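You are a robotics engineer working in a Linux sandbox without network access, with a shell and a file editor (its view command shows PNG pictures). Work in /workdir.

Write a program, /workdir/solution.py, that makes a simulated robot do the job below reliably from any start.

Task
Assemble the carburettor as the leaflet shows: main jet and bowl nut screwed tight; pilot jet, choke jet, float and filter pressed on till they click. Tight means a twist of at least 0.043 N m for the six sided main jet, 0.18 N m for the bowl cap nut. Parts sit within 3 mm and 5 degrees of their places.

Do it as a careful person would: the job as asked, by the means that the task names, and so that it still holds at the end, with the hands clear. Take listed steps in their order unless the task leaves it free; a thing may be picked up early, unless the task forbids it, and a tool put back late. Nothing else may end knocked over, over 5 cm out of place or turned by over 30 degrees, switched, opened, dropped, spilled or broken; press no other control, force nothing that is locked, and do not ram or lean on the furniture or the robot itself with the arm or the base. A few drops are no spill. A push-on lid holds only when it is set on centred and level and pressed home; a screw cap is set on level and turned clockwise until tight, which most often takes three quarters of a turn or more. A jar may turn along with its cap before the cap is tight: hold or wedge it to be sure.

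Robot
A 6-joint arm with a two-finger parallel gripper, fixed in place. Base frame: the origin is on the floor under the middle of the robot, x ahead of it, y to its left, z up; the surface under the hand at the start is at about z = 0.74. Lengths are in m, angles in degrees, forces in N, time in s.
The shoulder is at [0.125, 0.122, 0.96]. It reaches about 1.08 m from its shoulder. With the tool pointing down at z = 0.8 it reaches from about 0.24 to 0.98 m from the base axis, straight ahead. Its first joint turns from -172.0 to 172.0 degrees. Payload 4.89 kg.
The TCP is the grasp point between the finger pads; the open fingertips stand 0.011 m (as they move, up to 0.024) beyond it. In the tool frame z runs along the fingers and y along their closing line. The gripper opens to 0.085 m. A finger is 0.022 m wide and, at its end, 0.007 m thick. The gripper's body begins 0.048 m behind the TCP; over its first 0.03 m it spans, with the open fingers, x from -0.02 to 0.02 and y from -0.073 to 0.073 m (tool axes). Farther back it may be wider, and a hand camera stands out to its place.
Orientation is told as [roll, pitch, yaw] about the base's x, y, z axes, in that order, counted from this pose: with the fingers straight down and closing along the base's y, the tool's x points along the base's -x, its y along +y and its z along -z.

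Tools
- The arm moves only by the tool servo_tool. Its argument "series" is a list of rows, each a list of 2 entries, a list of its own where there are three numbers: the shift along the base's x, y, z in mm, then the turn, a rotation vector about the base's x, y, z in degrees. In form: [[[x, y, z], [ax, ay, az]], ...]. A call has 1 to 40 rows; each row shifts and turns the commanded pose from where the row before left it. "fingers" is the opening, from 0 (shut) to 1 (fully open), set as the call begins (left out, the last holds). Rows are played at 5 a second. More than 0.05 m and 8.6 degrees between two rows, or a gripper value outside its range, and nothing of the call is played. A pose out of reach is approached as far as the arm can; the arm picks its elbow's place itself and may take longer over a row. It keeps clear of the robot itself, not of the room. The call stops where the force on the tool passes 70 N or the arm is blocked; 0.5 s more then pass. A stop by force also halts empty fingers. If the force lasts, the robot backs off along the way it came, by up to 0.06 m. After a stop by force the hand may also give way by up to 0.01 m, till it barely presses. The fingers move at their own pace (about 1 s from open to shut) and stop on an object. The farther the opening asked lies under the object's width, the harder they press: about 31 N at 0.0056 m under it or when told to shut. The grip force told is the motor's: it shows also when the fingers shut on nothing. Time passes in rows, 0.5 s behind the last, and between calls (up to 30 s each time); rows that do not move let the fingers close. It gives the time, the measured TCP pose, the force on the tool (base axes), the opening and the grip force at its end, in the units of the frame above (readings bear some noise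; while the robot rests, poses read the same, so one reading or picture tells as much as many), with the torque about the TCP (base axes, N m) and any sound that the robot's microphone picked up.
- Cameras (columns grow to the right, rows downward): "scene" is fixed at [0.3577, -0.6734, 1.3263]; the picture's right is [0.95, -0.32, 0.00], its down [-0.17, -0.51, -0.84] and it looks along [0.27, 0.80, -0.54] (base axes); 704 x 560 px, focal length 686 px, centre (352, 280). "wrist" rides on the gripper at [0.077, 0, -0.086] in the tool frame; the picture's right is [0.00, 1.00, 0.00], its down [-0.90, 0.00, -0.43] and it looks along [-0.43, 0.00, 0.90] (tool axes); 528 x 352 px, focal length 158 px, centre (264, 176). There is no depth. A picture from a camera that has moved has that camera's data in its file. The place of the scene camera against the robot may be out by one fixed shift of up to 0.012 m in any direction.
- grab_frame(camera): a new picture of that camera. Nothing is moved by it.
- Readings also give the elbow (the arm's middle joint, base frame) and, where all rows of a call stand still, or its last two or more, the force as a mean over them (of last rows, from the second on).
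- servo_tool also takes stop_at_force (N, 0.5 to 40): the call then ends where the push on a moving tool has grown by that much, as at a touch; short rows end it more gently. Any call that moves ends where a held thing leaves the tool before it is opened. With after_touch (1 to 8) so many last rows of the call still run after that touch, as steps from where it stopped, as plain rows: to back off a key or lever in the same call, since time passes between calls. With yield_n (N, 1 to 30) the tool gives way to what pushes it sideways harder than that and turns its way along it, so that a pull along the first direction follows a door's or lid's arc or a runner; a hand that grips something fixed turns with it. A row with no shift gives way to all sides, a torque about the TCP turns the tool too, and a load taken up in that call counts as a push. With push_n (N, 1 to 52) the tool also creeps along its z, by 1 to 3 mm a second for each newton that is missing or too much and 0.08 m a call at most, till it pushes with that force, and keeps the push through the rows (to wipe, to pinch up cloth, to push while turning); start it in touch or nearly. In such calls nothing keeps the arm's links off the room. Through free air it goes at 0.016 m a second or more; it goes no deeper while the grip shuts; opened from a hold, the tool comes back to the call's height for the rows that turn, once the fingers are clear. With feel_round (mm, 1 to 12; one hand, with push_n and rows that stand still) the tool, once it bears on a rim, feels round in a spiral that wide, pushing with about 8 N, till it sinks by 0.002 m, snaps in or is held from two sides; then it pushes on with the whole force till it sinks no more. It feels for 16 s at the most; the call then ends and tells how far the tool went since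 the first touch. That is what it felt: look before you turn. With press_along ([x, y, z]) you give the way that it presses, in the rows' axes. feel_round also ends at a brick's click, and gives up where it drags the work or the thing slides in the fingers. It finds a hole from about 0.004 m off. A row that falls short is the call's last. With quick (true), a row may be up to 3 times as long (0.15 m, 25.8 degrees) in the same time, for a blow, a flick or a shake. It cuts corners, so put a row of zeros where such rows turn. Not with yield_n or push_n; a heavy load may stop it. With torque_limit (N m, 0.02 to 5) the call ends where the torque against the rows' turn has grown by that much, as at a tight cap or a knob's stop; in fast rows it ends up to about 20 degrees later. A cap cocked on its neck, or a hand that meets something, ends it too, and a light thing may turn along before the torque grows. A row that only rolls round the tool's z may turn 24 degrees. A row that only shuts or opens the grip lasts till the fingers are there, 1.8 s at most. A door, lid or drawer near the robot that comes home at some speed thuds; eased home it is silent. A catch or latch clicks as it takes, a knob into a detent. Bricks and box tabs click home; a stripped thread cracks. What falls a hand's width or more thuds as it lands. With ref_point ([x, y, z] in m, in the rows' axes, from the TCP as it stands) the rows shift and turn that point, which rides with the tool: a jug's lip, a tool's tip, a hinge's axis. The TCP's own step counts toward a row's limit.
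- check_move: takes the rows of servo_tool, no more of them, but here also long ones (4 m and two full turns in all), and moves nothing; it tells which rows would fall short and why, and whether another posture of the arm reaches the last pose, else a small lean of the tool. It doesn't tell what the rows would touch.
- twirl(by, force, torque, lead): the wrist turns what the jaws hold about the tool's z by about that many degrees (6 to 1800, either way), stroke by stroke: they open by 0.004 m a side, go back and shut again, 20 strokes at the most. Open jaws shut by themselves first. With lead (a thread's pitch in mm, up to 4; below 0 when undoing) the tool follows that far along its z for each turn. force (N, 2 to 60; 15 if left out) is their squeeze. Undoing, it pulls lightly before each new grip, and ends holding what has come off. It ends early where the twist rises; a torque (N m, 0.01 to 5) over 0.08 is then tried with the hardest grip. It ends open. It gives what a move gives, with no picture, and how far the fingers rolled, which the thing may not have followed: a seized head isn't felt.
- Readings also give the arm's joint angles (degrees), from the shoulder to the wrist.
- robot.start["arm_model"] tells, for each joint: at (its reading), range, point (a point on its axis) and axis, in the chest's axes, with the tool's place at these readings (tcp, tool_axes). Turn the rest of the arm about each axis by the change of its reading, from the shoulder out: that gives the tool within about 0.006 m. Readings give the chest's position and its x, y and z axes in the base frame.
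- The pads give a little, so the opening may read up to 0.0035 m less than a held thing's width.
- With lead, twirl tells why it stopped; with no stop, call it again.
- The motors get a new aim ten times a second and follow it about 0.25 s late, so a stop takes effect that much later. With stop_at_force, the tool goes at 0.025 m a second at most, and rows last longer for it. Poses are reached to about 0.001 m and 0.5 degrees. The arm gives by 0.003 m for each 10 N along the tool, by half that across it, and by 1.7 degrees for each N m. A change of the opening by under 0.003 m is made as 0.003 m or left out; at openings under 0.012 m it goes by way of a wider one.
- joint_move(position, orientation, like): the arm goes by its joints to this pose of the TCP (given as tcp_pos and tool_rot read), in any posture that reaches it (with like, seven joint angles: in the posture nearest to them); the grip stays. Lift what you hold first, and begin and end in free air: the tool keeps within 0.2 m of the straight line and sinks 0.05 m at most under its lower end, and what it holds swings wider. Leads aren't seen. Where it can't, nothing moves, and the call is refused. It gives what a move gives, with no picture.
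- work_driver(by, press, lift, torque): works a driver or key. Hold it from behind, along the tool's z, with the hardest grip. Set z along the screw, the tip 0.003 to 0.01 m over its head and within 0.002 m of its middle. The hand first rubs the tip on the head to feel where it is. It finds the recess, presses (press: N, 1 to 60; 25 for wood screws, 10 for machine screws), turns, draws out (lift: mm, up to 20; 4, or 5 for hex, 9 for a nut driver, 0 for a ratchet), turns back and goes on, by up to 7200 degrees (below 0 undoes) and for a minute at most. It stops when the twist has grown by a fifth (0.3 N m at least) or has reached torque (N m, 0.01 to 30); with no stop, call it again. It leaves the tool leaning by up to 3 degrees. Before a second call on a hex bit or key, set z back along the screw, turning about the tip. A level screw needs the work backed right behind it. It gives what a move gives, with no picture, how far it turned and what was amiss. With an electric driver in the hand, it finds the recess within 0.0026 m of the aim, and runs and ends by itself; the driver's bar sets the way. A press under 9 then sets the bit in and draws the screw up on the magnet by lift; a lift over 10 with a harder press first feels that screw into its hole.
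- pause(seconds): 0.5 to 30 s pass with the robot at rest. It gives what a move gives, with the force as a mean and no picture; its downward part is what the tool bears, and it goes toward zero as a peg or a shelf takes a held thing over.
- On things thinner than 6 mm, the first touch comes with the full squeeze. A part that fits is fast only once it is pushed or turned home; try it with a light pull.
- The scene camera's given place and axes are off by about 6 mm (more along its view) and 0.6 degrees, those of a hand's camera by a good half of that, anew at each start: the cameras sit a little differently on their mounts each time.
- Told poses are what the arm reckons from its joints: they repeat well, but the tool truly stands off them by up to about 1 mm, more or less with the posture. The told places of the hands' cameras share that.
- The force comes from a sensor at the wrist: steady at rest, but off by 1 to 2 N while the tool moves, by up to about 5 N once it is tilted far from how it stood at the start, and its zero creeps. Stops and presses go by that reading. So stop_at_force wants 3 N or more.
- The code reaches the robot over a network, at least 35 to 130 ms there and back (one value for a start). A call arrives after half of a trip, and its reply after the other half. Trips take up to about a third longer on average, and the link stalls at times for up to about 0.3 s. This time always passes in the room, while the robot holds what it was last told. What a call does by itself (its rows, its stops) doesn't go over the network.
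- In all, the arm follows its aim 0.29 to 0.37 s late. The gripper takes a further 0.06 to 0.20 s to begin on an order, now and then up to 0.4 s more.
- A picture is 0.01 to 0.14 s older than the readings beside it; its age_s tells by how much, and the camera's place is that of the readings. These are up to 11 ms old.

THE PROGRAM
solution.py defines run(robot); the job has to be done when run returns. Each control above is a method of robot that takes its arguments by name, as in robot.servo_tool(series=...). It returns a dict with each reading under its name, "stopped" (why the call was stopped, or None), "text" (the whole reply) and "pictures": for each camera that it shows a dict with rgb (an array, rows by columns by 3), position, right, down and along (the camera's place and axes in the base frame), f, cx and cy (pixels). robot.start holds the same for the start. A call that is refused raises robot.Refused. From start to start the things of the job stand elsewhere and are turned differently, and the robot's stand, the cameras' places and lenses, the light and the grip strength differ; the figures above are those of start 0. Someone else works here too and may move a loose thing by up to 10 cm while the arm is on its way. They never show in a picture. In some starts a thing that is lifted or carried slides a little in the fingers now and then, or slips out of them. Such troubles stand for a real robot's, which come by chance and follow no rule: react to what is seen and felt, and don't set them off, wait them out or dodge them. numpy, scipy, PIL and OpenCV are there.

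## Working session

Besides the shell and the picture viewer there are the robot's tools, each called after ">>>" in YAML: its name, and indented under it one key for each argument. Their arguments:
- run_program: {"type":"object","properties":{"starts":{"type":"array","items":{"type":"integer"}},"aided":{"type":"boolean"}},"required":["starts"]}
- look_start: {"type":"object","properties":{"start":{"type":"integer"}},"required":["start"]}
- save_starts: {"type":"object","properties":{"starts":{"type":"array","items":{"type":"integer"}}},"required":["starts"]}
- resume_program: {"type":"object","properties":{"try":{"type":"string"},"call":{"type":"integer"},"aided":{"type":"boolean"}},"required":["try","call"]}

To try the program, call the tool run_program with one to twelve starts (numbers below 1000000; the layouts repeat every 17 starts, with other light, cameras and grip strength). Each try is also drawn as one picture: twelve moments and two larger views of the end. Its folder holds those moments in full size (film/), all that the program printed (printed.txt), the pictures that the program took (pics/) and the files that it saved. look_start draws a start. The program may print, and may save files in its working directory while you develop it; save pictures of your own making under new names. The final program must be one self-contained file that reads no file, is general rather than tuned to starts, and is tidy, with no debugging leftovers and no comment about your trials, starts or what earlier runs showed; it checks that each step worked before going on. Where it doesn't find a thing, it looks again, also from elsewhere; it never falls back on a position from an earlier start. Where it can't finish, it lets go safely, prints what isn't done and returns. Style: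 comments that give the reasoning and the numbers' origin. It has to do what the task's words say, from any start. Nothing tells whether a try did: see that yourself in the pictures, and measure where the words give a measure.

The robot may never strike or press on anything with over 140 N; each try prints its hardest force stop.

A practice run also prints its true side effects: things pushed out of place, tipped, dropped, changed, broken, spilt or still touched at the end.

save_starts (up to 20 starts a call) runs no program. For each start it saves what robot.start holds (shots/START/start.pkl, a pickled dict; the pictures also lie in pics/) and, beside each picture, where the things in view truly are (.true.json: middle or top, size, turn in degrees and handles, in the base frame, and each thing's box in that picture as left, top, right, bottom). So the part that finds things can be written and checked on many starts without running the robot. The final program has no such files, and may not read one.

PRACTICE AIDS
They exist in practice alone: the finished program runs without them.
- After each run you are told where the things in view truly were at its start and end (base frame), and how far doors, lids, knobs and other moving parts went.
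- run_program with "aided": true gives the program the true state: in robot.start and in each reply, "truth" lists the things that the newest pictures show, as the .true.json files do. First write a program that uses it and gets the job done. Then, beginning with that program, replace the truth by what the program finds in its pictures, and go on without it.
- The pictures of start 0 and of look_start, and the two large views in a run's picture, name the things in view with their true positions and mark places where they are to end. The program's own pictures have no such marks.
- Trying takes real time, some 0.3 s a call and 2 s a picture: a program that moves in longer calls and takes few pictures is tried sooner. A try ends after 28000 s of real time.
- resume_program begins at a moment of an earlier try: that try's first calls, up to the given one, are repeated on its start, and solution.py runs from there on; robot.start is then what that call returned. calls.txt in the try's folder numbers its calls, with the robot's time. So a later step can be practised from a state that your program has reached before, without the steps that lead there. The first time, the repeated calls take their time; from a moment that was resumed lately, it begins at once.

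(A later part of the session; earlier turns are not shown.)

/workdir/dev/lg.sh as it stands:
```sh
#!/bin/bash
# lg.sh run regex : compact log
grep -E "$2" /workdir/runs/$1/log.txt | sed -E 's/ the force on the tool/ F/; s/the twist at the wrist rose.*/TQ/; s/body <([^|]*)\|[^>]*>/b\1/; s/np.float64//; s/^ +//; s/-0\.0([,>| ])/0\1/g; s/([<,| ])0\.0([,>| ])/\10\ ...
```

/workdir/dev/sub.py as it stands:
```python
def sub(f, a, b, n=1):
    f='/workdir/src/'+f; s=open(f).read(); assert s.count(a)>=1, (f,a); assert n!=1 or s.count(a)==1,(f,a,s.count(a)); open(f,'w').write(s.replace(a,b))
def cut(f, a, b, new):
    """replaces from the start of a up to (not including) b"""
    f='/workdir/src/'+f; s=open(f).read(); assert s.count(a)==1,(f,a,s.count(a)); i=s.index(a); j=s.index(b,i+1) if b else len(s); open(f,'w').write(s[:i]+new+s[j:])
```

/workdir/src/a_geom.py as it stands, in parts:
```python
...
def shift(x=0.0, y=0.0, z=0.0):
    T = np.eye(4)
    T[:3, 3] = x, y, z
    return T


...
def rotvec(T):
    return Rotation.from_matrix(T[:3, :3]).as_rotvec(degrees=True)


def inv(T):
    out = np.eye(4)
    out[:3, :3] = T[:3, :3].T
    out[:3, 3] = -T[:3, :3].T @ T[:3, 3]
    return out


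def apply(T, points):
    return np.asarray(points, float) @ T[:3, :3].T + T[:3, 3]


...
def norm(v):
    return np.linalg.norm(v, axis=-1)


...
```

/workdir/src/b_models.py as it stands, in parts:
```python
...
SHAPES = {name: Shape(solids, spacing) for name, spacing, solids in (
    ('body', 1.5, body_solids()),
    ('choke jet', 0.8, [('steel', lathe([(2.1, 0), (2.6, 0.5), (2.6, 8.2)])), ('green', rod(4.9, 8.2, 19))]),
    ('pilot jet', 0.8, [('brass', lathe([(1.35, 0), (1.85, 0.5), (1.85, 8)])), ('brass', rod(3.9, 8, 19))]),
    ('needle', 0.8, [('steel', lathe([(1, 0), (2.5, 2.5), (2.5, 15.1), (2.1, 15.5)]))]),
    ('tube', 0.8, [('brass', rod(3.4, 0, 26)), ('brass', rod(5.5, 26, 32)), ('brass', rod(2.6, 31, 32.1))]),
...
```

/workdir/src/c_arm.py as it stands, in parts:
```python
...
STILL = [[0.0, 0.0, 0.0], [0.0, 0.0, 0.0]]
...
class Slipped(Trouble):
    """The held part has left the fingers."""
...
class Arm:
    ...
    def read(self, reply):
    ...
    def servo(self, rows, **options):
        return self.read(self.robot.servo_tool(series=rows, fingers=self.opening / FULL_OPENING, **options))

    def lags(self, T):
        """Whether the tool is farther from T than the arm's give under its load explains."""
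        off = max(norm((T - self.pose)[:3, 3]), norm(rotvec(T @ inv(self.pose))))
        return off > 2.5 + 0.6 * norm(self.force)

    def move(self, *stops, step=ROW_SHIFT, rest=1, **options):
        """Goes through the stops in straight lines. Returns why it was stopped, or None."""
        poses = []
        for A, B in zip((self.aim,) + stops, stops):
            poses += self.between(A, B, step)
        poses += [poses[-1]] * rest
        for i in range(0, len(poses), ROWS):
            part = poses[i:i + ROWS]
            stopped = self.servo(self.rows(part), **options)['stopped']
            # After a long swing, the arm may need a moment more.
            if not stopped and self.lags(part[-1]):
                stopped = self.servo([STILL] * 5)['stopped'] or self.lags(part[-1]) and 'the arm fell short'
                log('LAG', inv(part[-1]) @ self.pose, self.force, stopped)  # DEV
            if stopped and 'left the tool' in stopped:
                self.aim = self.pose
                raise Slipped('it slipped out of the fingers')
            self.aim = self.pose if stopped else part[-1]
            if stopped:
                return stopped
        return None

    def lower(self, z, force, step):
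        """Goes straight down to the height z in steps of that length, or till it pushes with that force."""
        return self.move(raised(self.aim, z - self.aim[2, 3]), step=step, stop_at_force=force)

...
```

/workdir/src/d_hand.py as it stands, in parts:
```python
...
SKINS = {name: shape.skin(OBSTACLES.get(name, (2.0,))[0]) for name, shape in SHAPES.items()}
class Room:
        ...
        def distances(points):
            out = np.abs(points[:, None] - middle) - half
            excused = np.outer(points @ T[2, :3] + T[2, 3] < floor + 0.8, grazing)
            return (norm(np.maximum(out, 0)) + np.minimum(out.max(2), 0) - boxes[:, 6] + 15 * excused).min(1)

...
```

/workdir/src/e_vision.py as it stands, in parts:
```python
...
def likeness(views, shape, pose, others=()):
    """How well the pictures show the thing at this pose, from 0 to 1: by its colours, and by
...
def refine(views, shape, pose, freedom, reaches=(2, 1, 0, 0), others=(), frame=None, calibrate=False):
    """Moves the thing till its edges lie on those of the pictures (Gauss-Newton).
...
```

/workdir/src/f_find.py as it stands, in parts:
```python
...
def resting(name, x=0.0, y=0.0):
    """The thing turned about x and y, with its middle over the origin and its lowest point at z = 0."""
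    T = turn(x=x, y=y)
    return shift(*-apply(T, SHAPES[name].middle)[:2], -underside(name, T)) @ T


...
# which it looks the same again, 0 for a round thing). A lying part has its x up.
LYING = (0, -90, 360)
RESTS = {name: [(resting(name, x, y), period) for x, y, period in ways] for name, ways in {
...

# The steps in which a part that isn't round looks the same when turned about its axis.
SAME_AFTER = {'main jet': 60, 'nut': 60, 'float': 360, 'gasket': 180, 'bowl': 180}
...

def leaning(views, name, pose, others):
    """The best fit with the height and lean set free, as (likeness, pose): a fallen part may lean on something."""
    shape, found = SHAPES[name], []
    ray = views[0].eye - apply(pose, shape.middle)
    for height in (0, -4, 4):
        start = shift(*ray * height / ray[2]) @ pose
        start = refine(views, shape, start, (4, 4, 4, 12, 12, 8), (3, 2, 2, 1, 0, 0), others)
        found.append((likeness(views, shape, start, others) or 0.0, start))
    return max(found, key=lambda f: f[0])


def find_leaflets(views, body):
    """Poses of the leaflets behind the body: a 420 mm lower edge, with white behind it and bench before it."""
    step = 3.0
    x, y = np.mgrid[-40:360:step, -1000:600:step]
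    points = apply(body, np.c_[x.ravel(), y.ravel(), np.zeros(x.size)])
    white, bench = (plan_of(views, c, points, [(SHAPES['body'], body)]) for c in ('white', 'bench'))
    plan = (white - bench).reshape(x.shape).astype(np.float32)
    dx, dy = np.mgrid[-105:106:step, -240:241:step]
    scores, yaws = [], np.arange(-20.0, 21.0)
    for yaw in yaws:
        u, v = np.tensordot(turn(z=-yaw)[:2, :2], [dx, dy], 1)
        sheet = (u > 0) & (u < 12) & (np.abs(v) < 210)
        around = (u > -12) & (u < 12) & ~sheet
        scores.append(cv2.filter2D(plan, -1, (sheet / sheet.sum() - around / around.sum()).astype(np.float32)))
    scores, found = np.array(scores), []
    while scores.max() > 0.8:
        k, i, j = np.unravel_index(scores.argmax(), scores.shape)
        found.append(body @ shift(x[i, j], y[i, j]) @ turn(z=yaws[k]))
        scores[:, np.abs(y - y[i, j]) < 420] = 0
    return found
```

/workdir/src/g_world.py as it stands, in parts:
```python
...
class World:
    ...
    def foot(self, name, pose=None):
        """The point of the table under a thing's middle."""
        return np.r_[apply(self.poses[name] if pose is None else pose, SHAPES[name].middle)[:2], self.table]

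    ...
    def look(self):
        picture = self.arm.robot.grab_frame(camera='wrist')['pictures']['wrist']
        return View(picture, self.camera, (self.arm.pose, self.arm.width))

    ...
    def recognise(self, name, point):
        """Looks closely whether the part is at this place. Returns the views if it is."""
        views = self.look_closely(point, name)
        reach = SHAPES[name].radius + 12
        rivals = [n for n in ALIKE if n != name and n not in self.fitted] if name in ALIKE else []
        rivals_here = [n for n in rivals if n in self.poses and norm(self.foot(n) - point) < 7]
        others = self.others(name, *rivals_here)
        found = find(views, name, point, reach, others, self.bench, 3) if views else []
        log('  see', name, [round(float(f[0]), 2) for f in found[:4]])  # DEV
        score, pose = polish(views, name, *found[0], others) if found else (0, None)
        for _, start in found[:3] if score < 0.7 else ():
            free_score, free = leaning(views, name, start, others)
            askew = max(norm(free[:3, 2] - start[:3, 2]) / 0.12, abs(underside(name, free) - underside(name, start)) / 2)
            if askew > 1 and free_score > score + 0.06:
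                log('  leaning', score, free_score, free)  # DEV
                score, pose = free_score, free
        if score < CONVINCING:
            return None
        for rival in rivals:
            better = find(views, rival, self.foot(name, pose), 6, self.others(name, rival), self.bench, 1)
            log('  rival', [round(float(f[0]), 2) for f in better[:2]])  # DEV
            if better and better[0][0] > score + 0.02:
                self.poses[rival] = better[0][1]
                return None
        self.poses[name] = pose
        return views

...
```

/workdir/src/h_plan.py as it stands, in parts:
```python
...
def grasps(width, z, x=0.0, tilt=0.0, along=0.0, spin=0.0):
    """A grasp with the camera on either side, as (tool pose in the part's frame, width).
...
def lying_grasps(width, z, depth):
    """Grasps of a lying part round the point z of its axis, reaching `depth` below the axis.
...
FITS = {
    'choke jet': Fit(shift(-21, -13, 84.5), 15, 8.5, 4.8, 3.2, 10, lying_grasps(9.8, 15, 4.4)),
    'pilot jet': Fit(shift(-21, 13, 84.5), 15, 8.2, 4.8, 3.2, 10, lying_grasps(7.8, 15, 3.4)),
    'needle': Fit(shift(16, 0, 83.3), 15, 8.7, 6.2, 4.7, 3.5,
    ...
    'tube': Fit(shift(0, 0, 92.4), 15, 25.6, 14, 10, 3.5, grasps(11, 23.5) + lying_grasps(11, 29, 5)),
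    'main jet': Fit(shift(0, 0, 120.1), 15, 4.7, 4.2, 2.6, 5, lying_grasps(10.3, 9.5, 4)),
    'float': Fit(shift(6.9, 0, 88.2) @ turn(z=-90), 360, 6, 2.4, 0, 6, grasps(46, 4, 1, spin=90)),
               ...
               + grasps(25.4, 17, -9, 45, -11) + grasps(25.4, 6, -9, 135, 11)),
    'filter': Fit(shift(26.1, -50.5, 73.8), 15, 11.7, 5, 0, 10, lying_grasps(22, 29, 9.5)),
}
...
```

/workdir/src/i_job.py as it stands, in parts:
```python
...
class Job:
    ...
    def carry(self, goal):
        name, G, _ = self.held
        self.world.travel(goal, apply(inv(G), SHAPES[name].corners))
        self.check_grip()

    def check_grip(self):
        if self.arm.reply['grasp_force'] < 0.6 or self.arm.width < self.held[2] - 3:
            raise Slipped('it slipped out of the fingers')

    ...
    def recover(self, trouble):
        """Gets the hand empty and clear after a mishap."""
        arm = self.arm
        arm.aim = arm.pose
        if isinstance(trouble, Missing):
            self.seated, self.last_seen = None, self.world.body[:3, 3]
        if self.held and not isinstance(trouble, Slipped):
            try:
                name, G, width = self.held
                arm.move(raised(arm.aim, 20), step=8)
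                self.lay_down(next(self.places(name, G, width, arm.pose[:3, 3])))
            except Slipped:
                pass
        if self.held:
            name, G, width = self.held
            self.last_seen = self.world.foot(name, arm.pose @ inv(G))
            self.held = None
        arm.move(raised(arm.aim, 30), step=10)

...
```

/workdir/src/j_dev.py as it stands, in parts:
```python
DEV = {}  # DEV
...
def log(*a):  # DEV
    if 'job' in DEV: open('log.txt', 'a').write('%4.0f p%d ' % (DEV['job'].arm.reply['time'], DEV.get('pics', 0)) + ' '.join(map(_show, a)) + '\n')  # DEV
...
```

View /workdir/v/a.png

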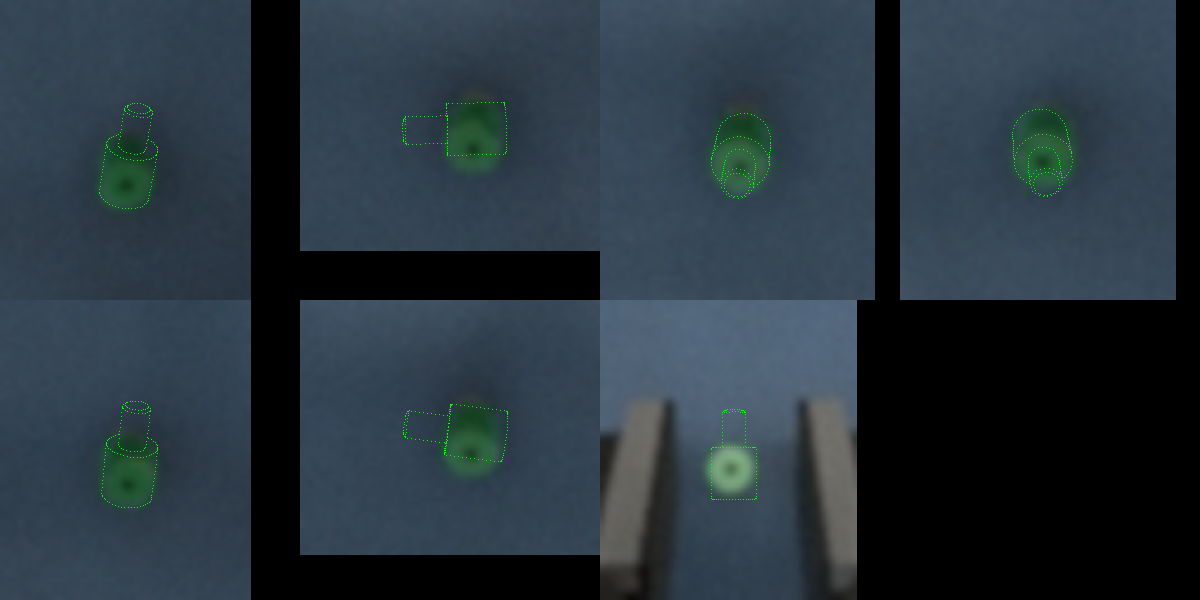

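```bash
cd /workdir && python3 - <<'EOF'
exec(open('/workdir/dev/sub.py').read())
cut('f_find.py',"LYING = (0, -90, 360)","# The steps in which",'''LYING, UPRIGHT, ON_HEAD = (0, -90, 360), (0, 0, 0), (180, 0, 0)
RESTS = {name: [(resting(name, x, y), period) for x, y, period in ways] for name, ways in {
    'body': [(0, 0, 360)], 'jet block': [(0, 0, 180)], 'ribbed board': [(0, 0, 180)], 'peg block': [(0, 0, 90)],
    'fuse block': [(0, 0, 180)], 'gasket': [(0, 0, 180)], 'washer': [UPRIGHT],
    'choke jet': [LYING, UPRIGHT, ON_HEAD], 'pilot jet': [LYING, UPRIGHT, ON_HEAD],
    'main jet': [LYING, (0, 0, 60), (180, 0, 60)], 'filter': [LYING, UPRIGHT],
    'needle': [UPRIGHT, LYING, ON_HEAD], 'tube': [UPRIGHT, (0, -85.4, 360), ON_HEAD],
    'float': [(0, 0, 360), (90, 0, 360), (180, 0, 360), (0, 90, 360), (0, -90, 360)],
    'bowl': [(0, 0, 180), (90, 0, 360), (0, 90, 360), (180, 0, 180)],
    'nut': [(0, 0, 60), LYING, (180, 0, 60)]}.items()}

''')
cut('f_find.py',"def leaning(","def find_leaflets",'''def leaning(views, name, pose, table, others):
    """The best fit with the height and lean set free, as (likeness, pose): a fallen part may lean on something."""
    shape, found = SHAPES[name], [(0.0, pose)]
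    ray = views[0].eye - apply(pose, shape.middle)
    for height in (0, -4, 4):
        start = shift(*ray * height / ray[2]) @ pose
        start = refine(views, shape, start, (4, 4, 4, 12, 12, 8), (3, 2, 2, 1, 0, 0), others)
        skin = apply(start, SKINS[name])
        gap = min(other.distances(apply(inv(T), skin)).min() for other, T in others)
        if abs(gap) < 2 and skin[:, 2].min() > table - 2:
            found.append((likeness(views, shape, start, others) or 0.0, start))
    return max(found, key=lambda f: f[0])


''')
sub('g_world.py',"leaning(views, name, start, others)","leaning(views, name, start, self.table, others)")
sub('g_world.py',"free_score > score + 0.06:","free_score > max(score + 0.06, 0.45):")
sub('h_plan.py',"10, lying_grasps(9.8, 15, 4.4)),","10, lying_grasps(9.8, 15, 4.4) + grasps(9.8, 11)),")
sub('h_plan.py',"10, lying_grasps(7.8, 15, 3.4)),","10, lying_grasps(7.8, 15, 3.4) + grasps(7.8, 11)),")
sub('h_plan.py',"5, lying_grasps(10.3, 9.5, 4)),","5, lying_grasps(10.3, 9.5, 4) + grasps(9, 5, spin=90)),")
sub('h_plan.py',"10, lying_grasps(22, 29, 9.5)),","10, lying_grasps(22, 29, 9.5) + grasps(22, 25)),")
cut('c_arm.py',"    def lags(","    def move(",'''    def lag(self, T):
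        """How much farther the tool is from T than the arm's give under its load explains."""
        return max(norm((T - self.pose)[:3, 3]), norm(rotvec(T @ inv(self.pose)))) - 0.6 * norm(self.force)

''')
cut('c_arm.py',"            # After a long swing","    def lower(",'''            # After a long swing, the arm may need a moment more. What is left then is rounding.
            late = not stopped and self.lag(part[-1]) > 2
            if late:
                stopped = self.servo([STILL] * 5)['stopped'] or self.lag(part[-1]) > 6 and 'the arm fell short'
                log('LAG', inv(part[-1]) @ self.pose, self.force, stopped)  # DEV
            self.aim = self.pose if stopped or late else part[-1]
            if stopped and 'left the tool' in stopped:
                raise Slipped('it slipped out of the fingers')
            if stopped:
                return stopped
        return None

''')
sub('i_job.py',"""        self.check_grip()

    def check_grip(self):
        if self.arm.reply['grasp_force'] < 0.6 or self.arm.width < self.held[2] - 3:
""","""        self.check_grip()

    def check_grip(self):
        if self.arm.reply['grasp_force'] < 0.6 or self.arm.width < self.held[2] - 3:
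""")
sub('i_job.py',"""            self.last_seen = self.world.foot(name, arm.pose @ inv(G))
""","""            self.last_seen = self.world.foot(name, arm.pose @ inv(G))
            self.world.look(); log('SLIP', name, inv(self.world.body) @ arm.pose @ inv(G), self.world.told(name, arm.pose @ inv(G)))  # DEV
""")
EOF
./build.sh src/[a-j]_*.py; grep -n "lags" src/*.py
```

```text
src/g_world.py:75:                    # The arm lags behind its aim, so it rests for two rows at each corner, lest that be cut.
```

>>> run_program:
  starts: [19,21,23,24,25,26,28,29,31,32,33,34]
  aided: true

```text
start 19: the program ran to its end; ended at 677 s after 304 calls; force stops 0; side effects: none; picture: runs/037_start19/film.png
truly, at the start (base frame, m): emulsion tube middle [0.799, 0.244, 0.756], turned 70.0 degrees; bowl gasket middle [0.736, -0.092, 0.755], turned -104.0 degrees; drilled float bowl middle [0.572, -0.117, 0.756], turned -155.0 degrees; fibre washer middle [0.677, 0.214, 0.758], turned -99.0 degrees; pilot jet middle [0.855, 0.047, 0.744], turned 98.0 degrees; choke jet middle [0.662, 0.147, 0.745], turned -87.0 degrees; six sided main jet middle [0.658, -0.031, 0.744], turned -72.0 degrees; twin float middle [0.772, 0.373, 0.749], turned 65.0 degrees; bowl cap nut middle [0.646, 0.102, 0.751], turned 28.0 degrees; fuel filter middle [0.834, -0.054, 0.751], turned 135.0 degrees
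truly, at the end (base frame, m): emulsion tube middle [0.75, 0.06, 0.849], turned -155.0 degrees; bowl gasket middle [0.75, 0.06, 0.821], turned -90.0 degrees; drilled float bowl middle [0.575, -0.116, 0.756], turned -155.0 degrees; fibre washer middle [0.677, 0.214, 0.758], turned -99.0 degrees; pilot jet middle [0.729, 0.073, 0.835], turned 79.0 degrees; choke jet middle [0.729, 0.047, 0.835], turned -74.0 degrees; six sided main jet middle [0.75, 0.06, 0.867], turned -151.0 degrees; twin float middle [0.756, 0.06, 0.838], turned -90.0 degrees; bowl cap nut middle [0.646, 0.102, 0.751], turned 28.0 degrees; fuel filter middle [0.834, -0.054, 0.751], turned 135.0 degrees; ribbed board middle [0.736, -0.092, 0.747], turned -104.0 degrees; peg block middle [0.79, -0.21, 0.748], turned -90.0 degrees; ten amp fuse middle [0.703, -0.4, 0.759], turned -90.0 degrees; slotted block middle [0.73, -0.385, 0.748], turned -90.0 degrees; jet block middle [0.659, 0.262, 0.748], turned -99.0 degrees
tube: it slipped out of the fingers
tube: it slipped out of the fingers
bowl: it slipped out of the fingers
it slipped out of the fingers
Not fitted: bowl, washer, nut, filter

start 21: the program ran to its end; ended at 578 s after 178 calls; force stops 0; side effects: none; picture: runs/037_start21/film.png
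truly, at the start (base frame, m): float needle middle [0.463, 0.003, 0.748], turned 76.0 degrees; emulsion tube middle [0.471, 0.149, 0.756], turned -100.0 degrees; bowl gasket middle [0.557, -0.122, 0.755], turned -62.0 degrees; drilled float bowl middle [0.664, -0.09, 0.756], turned 77.0 degrees; fibre washer middle [0.642, 0.173, 0.758], turned -91.0 degrees; pilot jet middle [0.755, 0.311, 0.744], turned -99.0 degrees; choke jet middle [0.555, 0.1, 0.745], turned 41.0 degrees; six sided main jet middle [0.603, 0.319, 0.744], turned -116.0 degrees; twin float middle [0.717, 0.211, 0.749], turned -35.0 degrees; bowl cap nut middle [0.834, -0.171, 0.751], turned 145.0 degrees; fuel filter middle [0.523, -0.191, 0.751], turned 0.0 degrees; jet block middle [0.618, 0.219, 0.748], turned -91.0 degrees; carburettor leaflet middle [0.922, 0.114, 0.873], turned -92.0 degrees; ribbed board middle [0.557, -0.122, 0.747], turned -62.0 degrees
truly, at the end (base frame, m): float needle middle [0.463, 0.003, 0.748], turned 76.0 degrees; emulsion tube middle [0.471, 0.149, 0.756], turned -100.0 degrees; bowl gasket middle [0.557, -0.122, 0.755], turned -62.0 degrees; drilled float bowl middle [0.664, -0.09, 0.756], turned 77.0 degrees; fibre washer middle [0.642, 0.173, 0.758], turned -91.0 degrees; six sided main jet middle [0.603, 0.319, 0.744], turned -116.0 degrees; twin float middle [0.717, 0.211, 0.749], turned -35.0 degrees; bowl cap nut middle [0.834, -0.171, 0.751], turned 145.0 degrees; fuel filter middle [0.523, -0.191, 0.751], turned 0.0 degrees; jet block middle [0.618, 0.219, 0.748], turned -91.0 degrees; ribbed board middle [0.557, -0.122, 0.747], turned -62.0 degrees; carburettor leaflet middle [0.922, 0.114, 0.873], turned -92.0 degrees; peg block middle [0.69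, -0.21, 0.748], turned -90.0 degrees
needle: the fingers met something above it
needle: the fingers met something above it
needle: the fingers met something above it
needle: the fingers met something above it
needle: the fingers met something above it
needle: the fingers met something above it
needle: the fingers met something above it
Not fitted: needle, tube, main jet, float, gasket, bowl, washer, nut, filter

start 23: the program ran to its end; ended at 918 s after 379 calls; force stops 0; side effects: none; picture: runs/037_start23/film.png
truly, at the start (base frame, m): emulsion tube middle [0.603, 0.069, 0.756], turned -5.0 degrees; bowl gasket middle [0.659, -0.329, 0.755], turned -99.0 degrees; drilled float bowl middle [0.598, -0.136, 0.756], turned -129.0 degrees; fibre washer middle [0.746, 0.048, 0.758], turned -93.0 degrees; pilot jet middle [0.844, -0.181, 0.744], turned -98.0 degrees; choke jet middle [0.695, -0.045, 0.745], turned -145.0 degrees; six sided main jet middle [0.68, -0.006, 0.744], turned -102.0 degrees; twin float middle [0.841, 0.01, 0.749], turned -139.0 degrees; bowl cap nut middle [0.6, -0.405, 0.751], turned -43.0 degrees; fuel filter middle [0.82, -0.504, 0.751], turned 171.0 degrees; ribbed board middle [0.659, -0.329, 0.747], turned -99.0 degrees
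truly, at the end (base frame, m): bowl gasket middle [0.75, -0.139, 0.821], turned -90.0 degrees; drilled float bowl middle [0.75, -0.14, 0.837], turned -90.0 degrees; bowl cap nut middle [0.75, -0.14, 0.866], turned -44.0 degrees; fuel filter middle [0.776, -0.19, 0.84], turned -119.0 degrees; ribbed board middle [0.659, -0.329, 0.747], turned -99.0 degrees; carburettor leaflet middle [1.016, -0.159, 0.873], turned -87.0 degrees; peg block middle [0.79, -0.41, 0.748], turned -90.0 degrees; jet block middle [0.723, 0.094, 0.748], turned -93.0 degrees; fifteen amp fuse middle [0.757, -0.54, 0.759], turned -90.0 degrees; ten amp fuse middle [0.703, -0.54, 0.759], turned -90.0 degrees; twenty amp fuse middle [0.757, -0.57, 0.759], turned -90.0 degrees; thirty amp fuse middle [0.703, -0.57, 0.759], turned -90.0 degrees; slotted block middle [0.73, -0.585, 0.748], turned -90.0 degrees; fifteen amp fuse middle [0.757, -0.6, 0.759], turned -90.0 degrees; ten amp fuse middle [0.703, -0.6, 0.759], turned -90.0 degrees
The carburettor is assembled.

start 24: the program ran to its end; ended at 1197 s after 380 calls; force stops 0; side effects: none; picture: runs/037_start24/film.png
truly, at the start (base frame, m): emulsion tube middle [0.612, 0.034, 0.756], turned -22.0 degrees; bowl gasket middle [0.621, -0.232, 0.755], turned -109.0 degrees; drilled float bowl middle [0.764, -0.23, 0.756], turned 2.0 degrees; fibre washer middle [0.764, 0.066, 0.758], turned -64.0 degrees; pilot jet middle [0.82, 0.042, 0.744], turned 71.0 degrees; choke jet middle [0.601, -0.012, 0.745], turned -141.0 degrees; six sided main jet middle [0.841, 0.004, 0.744], turned 115.0 degrees; twin float middle [0.637, -0.136, 0.749], turned 45.0 degrees; bowl cap nut middle [0.59, -0.364, 0.751],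 turned -26.0 degrees; fuel filter middle [0.832, -0.099, 0.751], turned 141.0 degrees; ribbed board middle [0.621, -0.232, 0.747], turned -109.0 degrees; jet block middle [0.722, 0.096, 0.748], turned -64.0 degrees
truly, at the end (base frame, m): bowl gasket middle [0.75, -0.09, 0.821], turned -90.0 degrees; drilled float bowl middle [0.75, -0.09, 0.837], turned 91.0 degrees; bowl cap nut middle [0.75, -0.09, 0.866], turned -30.0 degrees; fuel filter middle [0.832, -0.099, 0.751], turned 141.0 degrees; carburettor leaflet middle [0.983, -0.014, 0.873], turned -91.0 degrees; jet block middle [0.722, 0.096, 0.748], turned -64.0 degrees; ribbed board middle [0.621, -0.232, 0.747], turned -109.0 degrees; peg block middle [0.79, -0.36, 0.748], turned -90.0 degrees; fifteen amp fuse middle [0.757, -0.49, 0.759], turned -90.0 degrees; ten amp fuse middle [0.703, -0.49, 0.759], turned -90.0 degrees
filter: there is no free way for the hand
filter: there is no free way for the hand
filter: there is no free way for the hand
filter: there is no free way for the hand
filter: there is no free way for the hand
filter: there is no free way for the hand
filter: there is no free way for the hand
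Not fitted: filter

start 25: the program ran to its end; ended at 1165 s after 494 calls; force stops 0; side effects: none; picture: runs/037_start25/film.png
truly, at the start (base frame, m): emulsion tube middle [0.702, 0.057, 0.756], turned -37.0 degrees; bowl gasket middle [0.647, -0.185, 0.755], turned -100.0 degrees; drilled float bowl middle [0.773, -0.303, 0.756], turned 99.0 degrees; fibre washer middle [0.547, 0.07, 0.758], turned -75.0 degrees; choke jet middle [0.522, -0.158, 0.745], turned 151.0 degrees; twin float middle [0.627, 0.119, 0.749], turned 88.0 degrees; bowl cap nut middle [0.579, -0.306, 0.751], turned 130.0 degrees; fuel filter middle [0.412, -0.123, 0.751], turned 15.0 degrees; jet block middle [0.512, 0.108, 0.748], turned -75.0 degrees
truly, at the end (base frame, m): bowl gasket middle [0.6, -0.04, 0.821], turned -90.0 degrees; drilled float bowl middle [0.6, -0.04, 0.837], turned 90.0 degrees; bowl cap nut middle [0.6, -0.04, 0.866], turned 148.0 degrees; fuel filter middle [0.626, -0.09, 0.84], turned -93.0 degrees; ribbed board middle [0.647, -0.185, 0.747], turned -100.0 degrees; peg block middle [0.64, -0.31, 0.748], turned -90.0 degrees; carburettor leaflet middle [0.88, 0.016, 0.873], turned -99.0 degrees; jet block middle [0.512, 0.108, 0.748], turned -75.0 degrees; fifteen amp fuse middle [0.607, -0.44, 0.759], turned -90.0 degrees; ten amp fuse middle [0.553, -0.44, 0.759], turned -90.0 degrees; twenty amp fuse middle [0.607, -0.47, 0.759], turned -90.0 degrees; thirty amp fuse middle [0.553, -0.47, 0.759], turned -90.0 degrees; slotted block middle [0.58, -0.485, 0.748], turned -90.0 degrees; fifteen amp fuse middle [0.607, -0.5, 0.759], turned -90.0 degrees; ten amp fuse middle [0.553, -0.5, 0.759], turned -90.0 degrees
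washer: it slipped out of the fingers
washer: the fingers did not close on it
washer: it slipped out of the fingers
The carburettor is assembled.

start 26: the program ran to its end; ended at 636 s after 286 calls; force stops 0; side effects: none; picture: runs/037_start26/film.png
truly, at the start (base frame, m): emulsion tube middle [0.52, -0.043, 0.756], turned 52.0 degrees; bowl gasket middle [0.606, -0.153, 0.755], turned -76.0 degrees; drilled float bowl middle [0.765, -0.163, 0.756], turned 115.0 degrees; fibre washer middle [0.606, 0.037, 0.758], turned -121.0 degrees; pilot jet middle [0.604, 0.208, 0.744], turned -66.0 degrees; choke jet middle [0.699, -0.188, 0.745], turned 61.0 degrees; six sided main jet middle [0.753, 0.293, 0.744], turned 84.0 degrees; twin float middle [0.604, 0.272, 0.749], turned 106.0 degrees; bowl cap nut middle [0.535, -0.135, 0.751], turned -116.0 degrees; fuel filter middle [0.69, -0.247, 0.751], turned -152.0 degrees
truly, at the end (base frame, m): emulsion tube middle [0.7, -0.04, 0.849], turned 51.0 degrees; bowl gasket middle [0.606, -0.153, 0.755], turned -76.0 degrees; drilled float bowl middle [0.765, -0.163, 0.756], turned 115.0 degrees; fibre washer middle [0.606, 0.037, 0.758], turned -121.0 degrees; pilot jet middle [0.679, -0.027, 0.835], turned 67.0 degrees; choke jet middle [0.679, -0.053, 0.835], turned -74.0 degrees; six sided main jet middle [0.7, -0.04, 0.867], turned -30.0 degrees; twin float middle [0.706, -0.04, 0.838], turned -90.0 degrees; bowl cap nut middle [0.535, -0.135, 0.751], turned -116.0 degrees; fuel filter middle [0.69, -0.247, 0.751], turned -152.0 degrees; jet block middle [0.608, 0.088, 0.748], turned -121.0 degrees; carburettor leaflet middle [0.98, 0.015, 0.873], turned -101.0 degrees
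gasket: it was not found on the bench
Not fitted: gasket, bowl, washer, nut, filter

start 28: the program ran to its end; ended at 1749 s after 717 calls; force stops 0; side effects: none; picture: runs/037_start28/film.png
truly, at the start (base frame, m): float needle middle [0.601, 0.15, 0.748], turned 121.0 degrees; emulsion tube middle [0.708, 0.109, 0.756], turned -74.0 degrees; bowl gasket middle [0.678, -0.147, 0.755], turned -70.0 degrees; drilled float bowl middle [0.8, -0.148, 0.756], turned 60.0 degrees; fibre washer middle [0.7, 0.169, 0.758], turned -114.0 degrees; pilot jet middle [0.656, 0.053, 0.744], turned -21.0 degrees; choke jet middle [0.646, 0.091, 0.745], turned -87.0 degrees; six sided main jet middle [0.599, -0.127, 0.744], turned -63.0 degrees; twin float middle [0.872, 0.297, 0.749], turned -161.0 degrees; bowl cap nut middle [0.583, -0.003, 0.751], turned -116.0 degrees; fuel filter middle [0.866, -0.019, 0.751], turned 71.0 degrees; ten amp fuse middle [0.703, -0.39, 0.759], turned -90.0 degrees; ribbed board middle [0.678, -0.147, 0.747], turned -70.0 degrees; thirty amp fuse middle [0.703, -0.42, 0.759], turned -90.0 degrees; fifteen amp fuse middle [0.757, -0.39, 0.759], turned -90.0 degrees; ten amp fuse middle [0.703, -0.45, 0.759], turned -90.0 degrees
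truly, at the end (base frame, m): emulsion tube middle [0.75, 0.01, 0.849], turned -87.0 degrees; bowl gasket middle [0.75, 0.01, 0.821], turned -90.0 degrees; drilled float bowl middle [0.802, -0.143, 0.756], turned 25.0 degrees; fibre washer middle [0.7, 0.169, 0.758], turned -114.0 degrees; pilot jet middle [0.729, 0.023, 0.835], turned 76.0 degrees; choke jet middle [0.729, -0.003, 0.835], turned -73.0 degrees; six sided main jet middle [0.75, 0.01, 0.867], turned -58.0 degrees; twin float middle [0.756, 0.01, 0.838], turned -90.0 degrees; bowl cap nut middle [0.583, -0.003, 0.751], turned -116.0 degrees; fuel filter middle [0.866, -0.019, 0.751], turned 71.0 degrees; peg block middle [0.79, -0.26, 0.748], turned -90.0 degrees; ribbed board middle [0.678, -0.147, 0.747], turned -70.0 degrees; carburettor leaflet middle [1.009, -0.058, 0.873], turned -88.0 degrees; fifteen amp fuse middle [0.757, -0.39, 0.759], turned -90.0 degrees; ten amp fuse middle [0.703, -0.39, 0.759], turned -90.0 degrees; twenty amp fuse middle [0.757, -0.42, 0.759], turned -90.0 degrees
bowl: the hand has no room to take it
bowl: the hand has no room to take it
bowl: it slipped out of the fingers
bowl: the hand has no room to take it
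bowl: the hand has no room to take it
bowl: the hand has no room to take it
bowl: it slipped out of the fingers
Not fitted: bowl, washer, nut, filter

start 29: the program ran to its end; ended at 928 s after 364 calls; force stops 0; side effects: none; picture: runs/037_start29/film.png
truly, at the start (base frame, m): float needle middle [0.655, -0.014, 0.748], turned 41.0 degrees; bowl gasket middle [0.538, -0.287, 0.755], turned -111.0 degrees; drilled float bowl middle [0.543, -0.413, 0.756], turned 85.0 degrees; fibre washer middle [0.51, -0.037, 0.758], turned -92.0 degrees; pilot jet middle [0.412, 0.107, 0.744], turned -79.0 degrees; choke jet middle [0.64, -0.045, 0.745], turned -166.0 degrees; six sided main jet middle [0.559, 0.111, 0.744], turned 27.0 degrees; twin float middle [0.655, -0.306, 0.749], turned 172.0 degrees; bowl cap nut middle [0.454, -0.287, 0.751], turned 54.0 degrees; fuel filter middle [0.456, -0.123, 0.751], turned -61.0 degrees; ribbed board middle [0.538, -0.287, 0.747], turned -111.0 degrees
truly, at the end (base frame, m): bowl gasket middle [0.6, -0.14, 0.821], turned -90.0 degrees; drilled float bowl middle [0.6, -0.14, 0.837], turned 90.0 degrees; bowl cap nut middle [0.6, -0.14, 0.866], turned 76.0 degrees; fuel filter middle [0.626, -0.19, 0.84], turned -57.0 degrees; ribbed board middle [0.538, -0.287, 0.747], turned -111.0 degrees; carburettor leaflet middle [0.875, -0.194, 0.873], turned -78.0 degrees; peg block middle [0.64, -0.41, 0.748], turned -90.0 degrees; jet block middle [0.487, 0.009, 0.748], turned -92.0 degrees; fifteen amp fuse middle [0.607, -0.54, 0.759], turned -90.0 degrees; ten amp fuse middle [0.553, -0.54, 0.759], turned -90.0 degrees; twenty amp fuse middle [0.607, -0.57, 0.759], turned -90.0 degrees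; thirty amp fuse middle [0.553, -0.57, 0.759], turned -90.0 degrees; slotted block middle [0.58, -0.585, 0.748], turned -90.0 degrees; fifteen amp fuse middle [0.607, -0.6, 0.759], turned -90.0 degrees; ten amp fuse middle [0.553, -0.6, 0.759], turned -90.0 degrees
The carburettor is assembled.

start 31: the program ran to its end; ended at 2118 s after 1074 calls; force stops 0; side effects: none; picture: runs/037_start31/film.png
truly, at the start (base frame, m): emulsion tube middle [0.699, 0.185, 0.756], turned -124.0 degrees; bowl gasket middle [0.52, -0.233, 0.755], turned -69.0 degrees; drilled float bowl middle [0.668, 0.067, 0.756], turned -66.0 degrees; fibre washer middle [0.505, -0.04, 0.758], turned -106.0 degrees; pilot jet middle [0.59, 0.084, 0.744], turned 173.0 degrees; choke jet middle [0.485, -0.139, 0.745], turned 142.0 degrees; six sided main jet middle [0.595, -0.194, 0.744], turned 79.0 degrees; twin float middle [0.558, 0.144, 0.749], turned 175.0 degrees; bowl cap nut middle [0.496, -0.371, 0.751], turned 83.0 degrees; fuel filter middle [0.611, -0.404, 0.751], turned -4.0 degrees; jet block middle [0.494, 0.011, 0.748], turned -106.0 degrees
truly, at the end (base frame, m): emulsion tube middle [0.6, -0.09, 0.849], turned -95.0 degrees; bowl gasket middle [0.6, -0.09, 0.821], turned -90.0 degrees; drilled float bowl middle [0.659, 0.109, 0.756], turned 180.0 degrees; fibre washer middle [0.505, -0.04, 0.758], turned -106.0 degrees; pilot jet middle [0.579, -0.077, 0.835], turned 153.0 degrees; choke jet middle [0.579, -0.103, 0.835], turned 164.0 degrees; six sided main jet middle [0.6, -0.09, 0.867], turned 45.0 degrees; twin float middle [0.606, -0.09, 0.838], turned -89.0 degrees; bowl cap nut middle [0.496, -0.371, 0.751], turned 83.0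 degrees; fuel filter middle [0.611, -0.404, 0.751], turned -4.0 degrees; jet block middle [0.494, 0.011, 0.748], turned -106.0 degrees; carburettor leaflet middle [0.855, -0.163, 0.873], turned -81.0 degrees; ribbed board middle [0.52, -0.233, 0.747], turned -69.0 degrees
tube: it does not go into its place
bowl: the hand has no room to take it
bowl: the hand has no room to take it
bowl: the hand has no room to take it
bowl: the hand has no room to take it
bowl: the hand has no room to take it
bowl: the hand has no room to take it
bowl: the hand has no room to take it
Not fitted: bowl, washer, nut, filter

start 32: the program ran to its end; ended at 1215 s after 503 calls; force stops 0; side effects: none; picture: runs/037_start32/film.png
truly, at the start (base frame, m): emulsion tube middle [0.508, -0.019, 0.756], turned 170.0 degrees; bowl gasket middle [0.527, -0.16, 0.755], turned -83.0 degrees; drilled float bowl middle [0.623, -0.116, 0.756], turned -62.0 degrees; fibre washer middle [0.54, 0.116, 0.758], turned -90.0 degrees; pilot jet middle [0.523, 0.041, 0.744], turned -90.0 degrees; choke jet middle [0.414, -0.022, 0.745], turned 158.0 degrees; six sided main jet middle [0.477, -0.035, 0.744], turned 174.0 degrees; twin float middle [0.659, 0.133, 0.749], turned 148.0 degrees; bowl cap nut middle [0.51, -0.339, 0.751], turned -72.0 degrees; fuel filter middle [0.706, -0.037, 0.751], turned 102.0 degrees; jet block middle [0.515, 0.161, 0.748], turned -90.0 degrees
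truly, at the end (base frame, m): bowl gasket middle [0.6, 0.01, 0.821], turned -90.0 degrees; drilled float bowl middle [0.5, -0.137, 0.765], turned 11.0 degrees; fibre washer middle [0.54, 0.116, 0.758], turned -90.0 degrees; bowl cap nut middle [0.51, -0.339, 0.751], turned -72.0 degrees; fuel filter middle [0.706, -0.037, 0.751], turned 102.0 degrees; ribbed board middle [0.536, -0.16, 0.747], turned -79.0 degrees; peg block middle [0.64, -0.26, 0.748], turned -90.0 degrees; ten amp fuse middle [0.553, -0.39, 0.759], turned -90.0 degrees; fifteen amp fuse middle [0.607, -0.39, 0.759], turned -90.0 degrees; jet block middle [0.515, 0.161, 0.748], turned -90.0 degrees; thirty amp fuse middle [0.553, -0.42, 0.759], turned -90.0 degrees; twenty amp fuse middle [0.607, -0.42, 0.759], turned -90.0 degrees; slotted block middle [0.58, -0.435, 0.748], turned -90.0 degrees; ten amp fuse middle [0.553, -0.45, 0.759], turned -90.0 degrees; fifteen amp fuse middle [0.607, -0.45, 0.759], turned -90.0 degrees; five amp fuse middle [0.607, -0.48, 0.759], turned -90.0 degrees
bowl: it slipped out of the fingers
bowl: it slipped out of the fingers
bowl: it slipped out of the fingers
bowl: the fingers did not close on it
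bowl: the fingers met something above it
bowl: the fingers met something above it
bowl: the fingers met something above it
Not fitted: bowl, washer, nut, filter

start 33: the program ran to its end; ended at 395 s after 184 calls; force stops 0; side effects: none; picture: runs/037_start33/film.png
truly, at the start (base frame, m): float needle middle [0.624, 0.286, 0.748], turned -100.0 degrees; emulsion tube middle [0.638, -0.005, 0.756], turned -116.0 degrees; bowl gasket middle [0.608, -0.194, 0.755], turned -94.0 degrees; drilled float bowl middle [0.755, -0.205, 0.756], turned 157.0 degrees; fibre washer middle [0.685, 0.112, 0.758], turned -83.0 degrees; pilot jet middle [0.805, 0.009, 0.744], turned 2.0 degrees; choke jet middle [0.75, 0.244, 0.745], turned -8.0 degrees; six sided main jet middle [0.757, 0.162, 0.744], turned 79.0 degrees; twin float middle [0.581, 0.028, 0.749], turned 76.0 degrees; bowl cap nut middle [0.575, -0.08, 0.751], turned 65.0 degrees; fuel filter middle [0.651, -0.301, 0.751], turned 62.0 degrees; jet block middle [0.655, 0.154, 0.748], turned -83.0 degrees
truly, at the end (base frame, m): float needle middle [0.624, 0.286, 0.748], turned -100.0 degrees; emulsion tube middle [0.638, -0.005, 0.756], turned -116.0 degrees; bowl gasket middle [0.608, -0.194, 0.755], turned -94.0 degrees; drilled float bowl middle [0.755, -0.205, 0.756], turned 157.0 degrees; fibre washer middle [0.685, 0.112, 0.758], turned -83.0 degrees; pilot jet middle [0.679, -0.027, 0.835], turned -12.0 degrees; choke jet middle [0.679, -0.053, 0.835], turned -84.0 degrees; six sided main jet middle [0.757, 0.162, 0.744], turned 79.0 degrees; twin float middle [0.581, 0.028, 0.749], turned 76.0 degrees; bowl cap nut middle [0.575, -0.08, 0.751], turned 65.0 degrees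; fuel filter middle [0.651, -0.301, 0.751], turned 62.0 degrees; fifteen amp fuse middle [0.707, -0.44, 0.759], turned -90.0 degrees; twenty amp fuse middle [0.707, -0.47, 0.759], turned -90.0 degrees; ten amp fuse middle [0.653, -0.44, 0.759], turned -90.0 degrees; fifteen amp fuse middle [0.707, -0.5, 0.759], turned -90.0 degrees; thirty amp fuse middle [0.653, -0.47, 0.759], turned -90.0 degrees
needle: the hand has no room to take it
needle: the hand has no room to take it
needle: the hand has no room to take it
needle: the hand has no room to take it
needle: the hand has no room to take it
needle: the hand has no room to take it
needle: the hand has no room to take it
Not fitted: needle, tube, main jet, float, gasket, bowl, washer, nut, filter

start 34: the program ran to its end; ended at 1055 s after 427 calls; force stops 0; side effects: none; picture: runs/037_start34/film.png
truly, at the start (base frame, m): float needle middle [0.62, -0.171, 0.748], turned 69.0 degrees; emulsion tube middle [0.758, -0.099, 0.756], turned -44.0 degrees; bowl gasket middle [0.638, -0.254, 0.755], turned -113.0 degrees; drilled float bowl middle [0.547, -0.055, 0.756], turned 2.0 degrees; fibre washer middle [0.637, 0.098, 0.758], turned -92.0 degrees; pilot jet middle [0.654, -0.159, 0.744], turned -40.0 degrees; choke jet middle [0.608, -0.018, 0.745], turned -142.0 degrees; six sided main jet middle [0.716, 0.134, 0.744], turned -11.0 degrees; twin float middle [0.74, 0.241, 0.749], turned 53.0 degrees; bowl cap nut middle [0.725, -0.173, 0.751], turned -139.0 degrees; fuel filter middle [0.623, -0.069, 0.751], turned -137.0 degrees; jet block middle [0.614, 0.144, 0.748], turned -92.0 degrees
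truly, at the end (base frame, m): bowl gasket middle [0.7, -0.04, 0.821], turned -90.0 degrees; drilled float bowl middle [0.7, -0.04, 0.837], turned 90.0 degrees; fibre washer middle [0.7, -0.04, 0.854], turned -108.0 degrees; bowl cap nut middle [0.7, -0.04, 0.866], turned -151.0 degrees; fuel filter middle [0.726, -0.09, 0.84], turned -78.0 degrees; carburettor leaflet middle [0.904, 0.051, 0.873], turned -91.0 degrees; ribbed board middle [0.638, -0.254, 0.747], turned -113.0 degrees; peg block middle [0.74, -0.31, 0.748], turned -90.0 degrees; jet block middle [0.614, 0.144, 0.748], turned -92.0 degrees
The carburettor is assembled.
```

```bash
cd /workdir
for s in 19 25 28 32; do echo == $s; dev/lg.sh 037_start$s 'SLIP|grip (bowl|tube|washer)|lifted.*ZZ|plan (bowl|washer)|leaning' 120 | head -14; done
```

```text
== 19
281 p33 grip tube 10.50 34.00
284 p35 SLIP tube <38.8,146.9,92.7|0.2,-0.1,8.8> TRUE -23.1,45.0,-105.5 tilt 87
311 p40 grip tube 10.10 33.90
314 p42 SLIP tube <32.1,189.1,146.9|-9.9,-84.6,-10.5> TRUE -32.8,3.0,-145.1 tilt 87
339 p47 grip tube 10.10 33.20
657 p68 plan bowl <572.5,-117.4,740.8|0,0,25.3> ((4.4), 0)
671 p69 grip bowl 58.10 32.90
673 p70 SLIP bowl <-177.7,-178.3,22.7|0.1,-0.4,-154.8> TRUE 2.1,2.2,-23.0 tilt 0
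== 25
274 p33 grip tube 10.80 28.50
632 p58 plan bowl <772.6,-302.5,771.8|-116.5,-137.2,0> None
653 p59 grip bowl 66.00 28.80
672 p62 plan bowl <522.2,-200.5,740.7|0,0.0,0.1> ((4.3), 0)
684 p63 grip bowl 58.10 28.60
724 p69 plan washer <547.1,70.3,757.7|0,0,0.6> ((2.3), 0)
743 p70 grip washer 23.30 27.60
747 p72 SLIP washer <-12.9,26.7,149.5|0.4,0.3,-11.0> TRUE -9.9,52.5,-150.2 tilt 0
766 p76 plan washer <576.9,38.5,740.7|0,0,-0.4> ((1.1), 2)
805 p77 grip washer 20.90 1.00
826 p79 plan washer <577.7,36.2,740.7|0,0.0,0.8> ((0.4), 3)
870 p80 grip washer 22.10 24.20
876 p82 SLIP washer <-51.9,110.5,102.4|-0.2,-0.2,30.0> TRUE -107.5,48.9,-95.1 tilt 153
888 p86 plan washer <443.7,121.6,740.7|0,0,0.7> ((3.2), 4)
== 28
281 p33 grip tube 9.90 45.50
591 p54 plan bowl <799.6,-148.5,771.3|155.9,89.9,0> None
622 p55 grip bowl 65.90 43.50
641 p58 plan bowl <810.6,-150.1,771.3|-180.0,-0.1,0> None
670 p59 grip bowl 65.90 43.70
688 p62 plan bowl <810.3,-150.2,771.3|-180.0,0.6,0> None
715 p63 grip bowl 65.90 44.00
733 p66 plan bowl <810.5,-150.0,771.3|180.0,-0.2,0> None
761 p67 grip bowl 65.90 44.30
780 p70 plan bowl <810.6,-150.1,771.3|-180.0,0.1,0> None
814 p71 grip bowl 65.90 43.30
832 p74 plan bowl <810.6,-150.1,771.3|-180.0,-0.7,0> None
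859 p75 grip bowl 65.90 43.20
877 p78 plan bowl <809.8,-150.3,771.3|-180.0,-0.6,0> None
== 32
280 p33 grip tube 10.80 44.40
627 p58 plan bowl <621.9,-115.2,770.6|92.2,154.6,0> None
666 p59 grip bowl 66.00 42.80
683 p62 plan bowl <564.9,-151.6,770.6|179.8,8.0,0> None
711 p63 grip bowl 66.00 42.40
728 p66 plan bowl <560.9,-151.2,770.6|179.9,7.0,0> None
753 p67 grip bowl 66.00 43.10
770 p70 plan bowl <561.0,-151.5,770.6|179.8,8.2,0> None
797 p71 grip bowl 66.00 42.70
800 p73 SLIP bowl <-39.5,-160.2,97.6|179.9,-0.5,-0.2> TRUE 87.6,32.9,-64.6 tilt 178
813 p77 plan bowl <648.6,-114.5,770.6|176.1,37.1,0> None
843 p78 grip bowl 58.10 41.70
848 p80 SLIP bowl <9.0,-140.8,96.2|148.0,-102.2,-0.2> TRUE 9.2,2.4,-64.2 tilt 180
862 p84 plan bowl <617.3,-126.8,770.6|-74.6,-163.8,0> None
```

```bash
cd /workdir && for s in 21 33 26 24; do echo == $s; grep survey runs/037_start$s/log.txt | sed 's/\.0//g' | grep -oE "'(needle|gasket|ribbed board|filter)': [^]]*\]" | tr '\n' ' '; echo; grep -E -A100 'done (pilot jet)' runs/037_start$s/log.txt | grep -E 'needle' | head -4 | cut -c1-110; done;  grep -A8 'done float' runs/037_start26/log.txt | cut -c1-100; grep -A5 'done nut' runs/037_start24/log.txt | cut -c1-120; grep -A9 'done gasket' runs/037_start31/log.txt | cut -c1-120; dev/lg.sh 037_start31 'offer tube|hemmed' | head -12
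```

```text
== 21
'gasket': [557, -123] 'ribbed board': [557, -123] 'filter': [523, -193] 
 248 p35   see needle [0.4, 0.4, 0.34, 0.34]
 248 p35 plan needle <568.6,148.8,743.0|-70.6,-68.4,-70.6> None
 284 p36 last look needle 0.27 TRUE -105.8,-153.5,5.0 tilt 0
 286 p36 TROUBLE needle the fingers met something above it
== 33
'gasket': [607, -194] 'ribbed board': [607, -194] 'filter': [651, -301] 'needle': [638, -417] 
 308 p45   see needle [0.27, 0.19, 0.17, 0.14]
 315 p47   see needle [0.43, 0.25, 0.23, 0.22]
 315 p47 plan needle <732.9,-434.3,743.0|-66.1,-71.2,-66.1> None
 315 p47 TROUBLE needle the hand has no room to take it
== 26
'ribbed board': [606, -153] 'filter': [690, -247] 'needle': [671, 302] 
 228 p35   see needle [0.6, 0.47, 0.46, 0.44]
 228 p35 plan needle <671.4,302.4,740.4|-0.0,-0.0,-2.7> (np.float64(2.4), 0)
 234 p36 last look needle 0.52 TRUE -0.4,-0.4,-0.2 tilt 0
 240 p36 grip needle 4.90 21.70
== 24
'gasket': [621, -233] 'ribbed board': [621, -233] 'filter': [833, -100] 'needle': [803, -143] 
 222 p27   see needle [0.53, 0.46, 0.31, 0.3]
 229 p29 plan needle <803.7,-143.0,740.6|0.0,0.0,0.6> (np.float64(1.8), 0)
 250 p30 last look needle None 
 257 p30 grip needle 4.70 26.40
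 559 p57 done float
 614 p73 LAG <-2.1,-0.2,-0.5|0.1,-0.1,0.0> 0.1,-0.1,0.0 False
 629 p81 TROUBLE gasket it was not found on the bench
 925 p77 done nut
 938 p79   see filter [0.7, 0.42, 0.23]
 938 p79 plan filter <812.9,-83.7,751.6|104.4,-37.5,104.4> None
 938 p79 detour <836.3,-250.5,751.6|0.0,-90.0,0.0>
 938 p79 TROUBLE filter there is no free way for the hand
 980 p81   see filter [0.72, 0.42, 0.27, 0.2]
 757 p67 done gasket
 775 p69   see bowl []
 787 p73   see bowl [0.43, 0.43, 0.25, 0.22]
 787 p73 plan bowl <668.7,66.1,771.3|-98.7,-150.5,0.0> None
 787 p73 detour <659.7,109.5,771.3|180.0,0.0,0.0>
 805 p74 last look bowl 0.38 TRUE -0.7,0.9,0.3 tilt 0
 810 p74 at part <-0.3,0.1,0.1|0.0,0.0,-0.1> None
 813 p74 grip bowl 66.00 38.50
 814 p75 lifted TRUE -0.6,0.7,0.3 tilt 0
 824 p75 laid bowl 0.20
277 p37 offer tube 0.00 0 <0.4,0.1,25.4|0.7,-0.2,0> 0.3,-0.1,1.1  F
281 p37 hemmed False
287 p37 offer tube -1.00 0 <-0.4,0.2,24.5|-0.2,0.4,-0.5> 0.9,-0.5,0  F
291 p37 hemmed False
297 p37 offer tube 1.00 0 <1.0,-0.2,25.8|0.2,-0.4,0> -0.4,0.4,1.0  F
301 p37 hemmed False
307 p37 offer tube 0.00 -1 <0.3,-0.5,26.2|0.5,0.2,0> 1.0,0.4,0.9  F
311 p37 hemmed False
318 p37 offer tube 0.00 1 <0.2,0.9,25.2|0.2,0.7,0> 0.3,-0.7,0.9  F
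322 p37 hemmed False
331 p37 offer tube -2.00 0 <-1.4,0,26.2|-0.6,-0.2,0> 0.8,-0.4,1.3  F
335 p37 hemmed False
```

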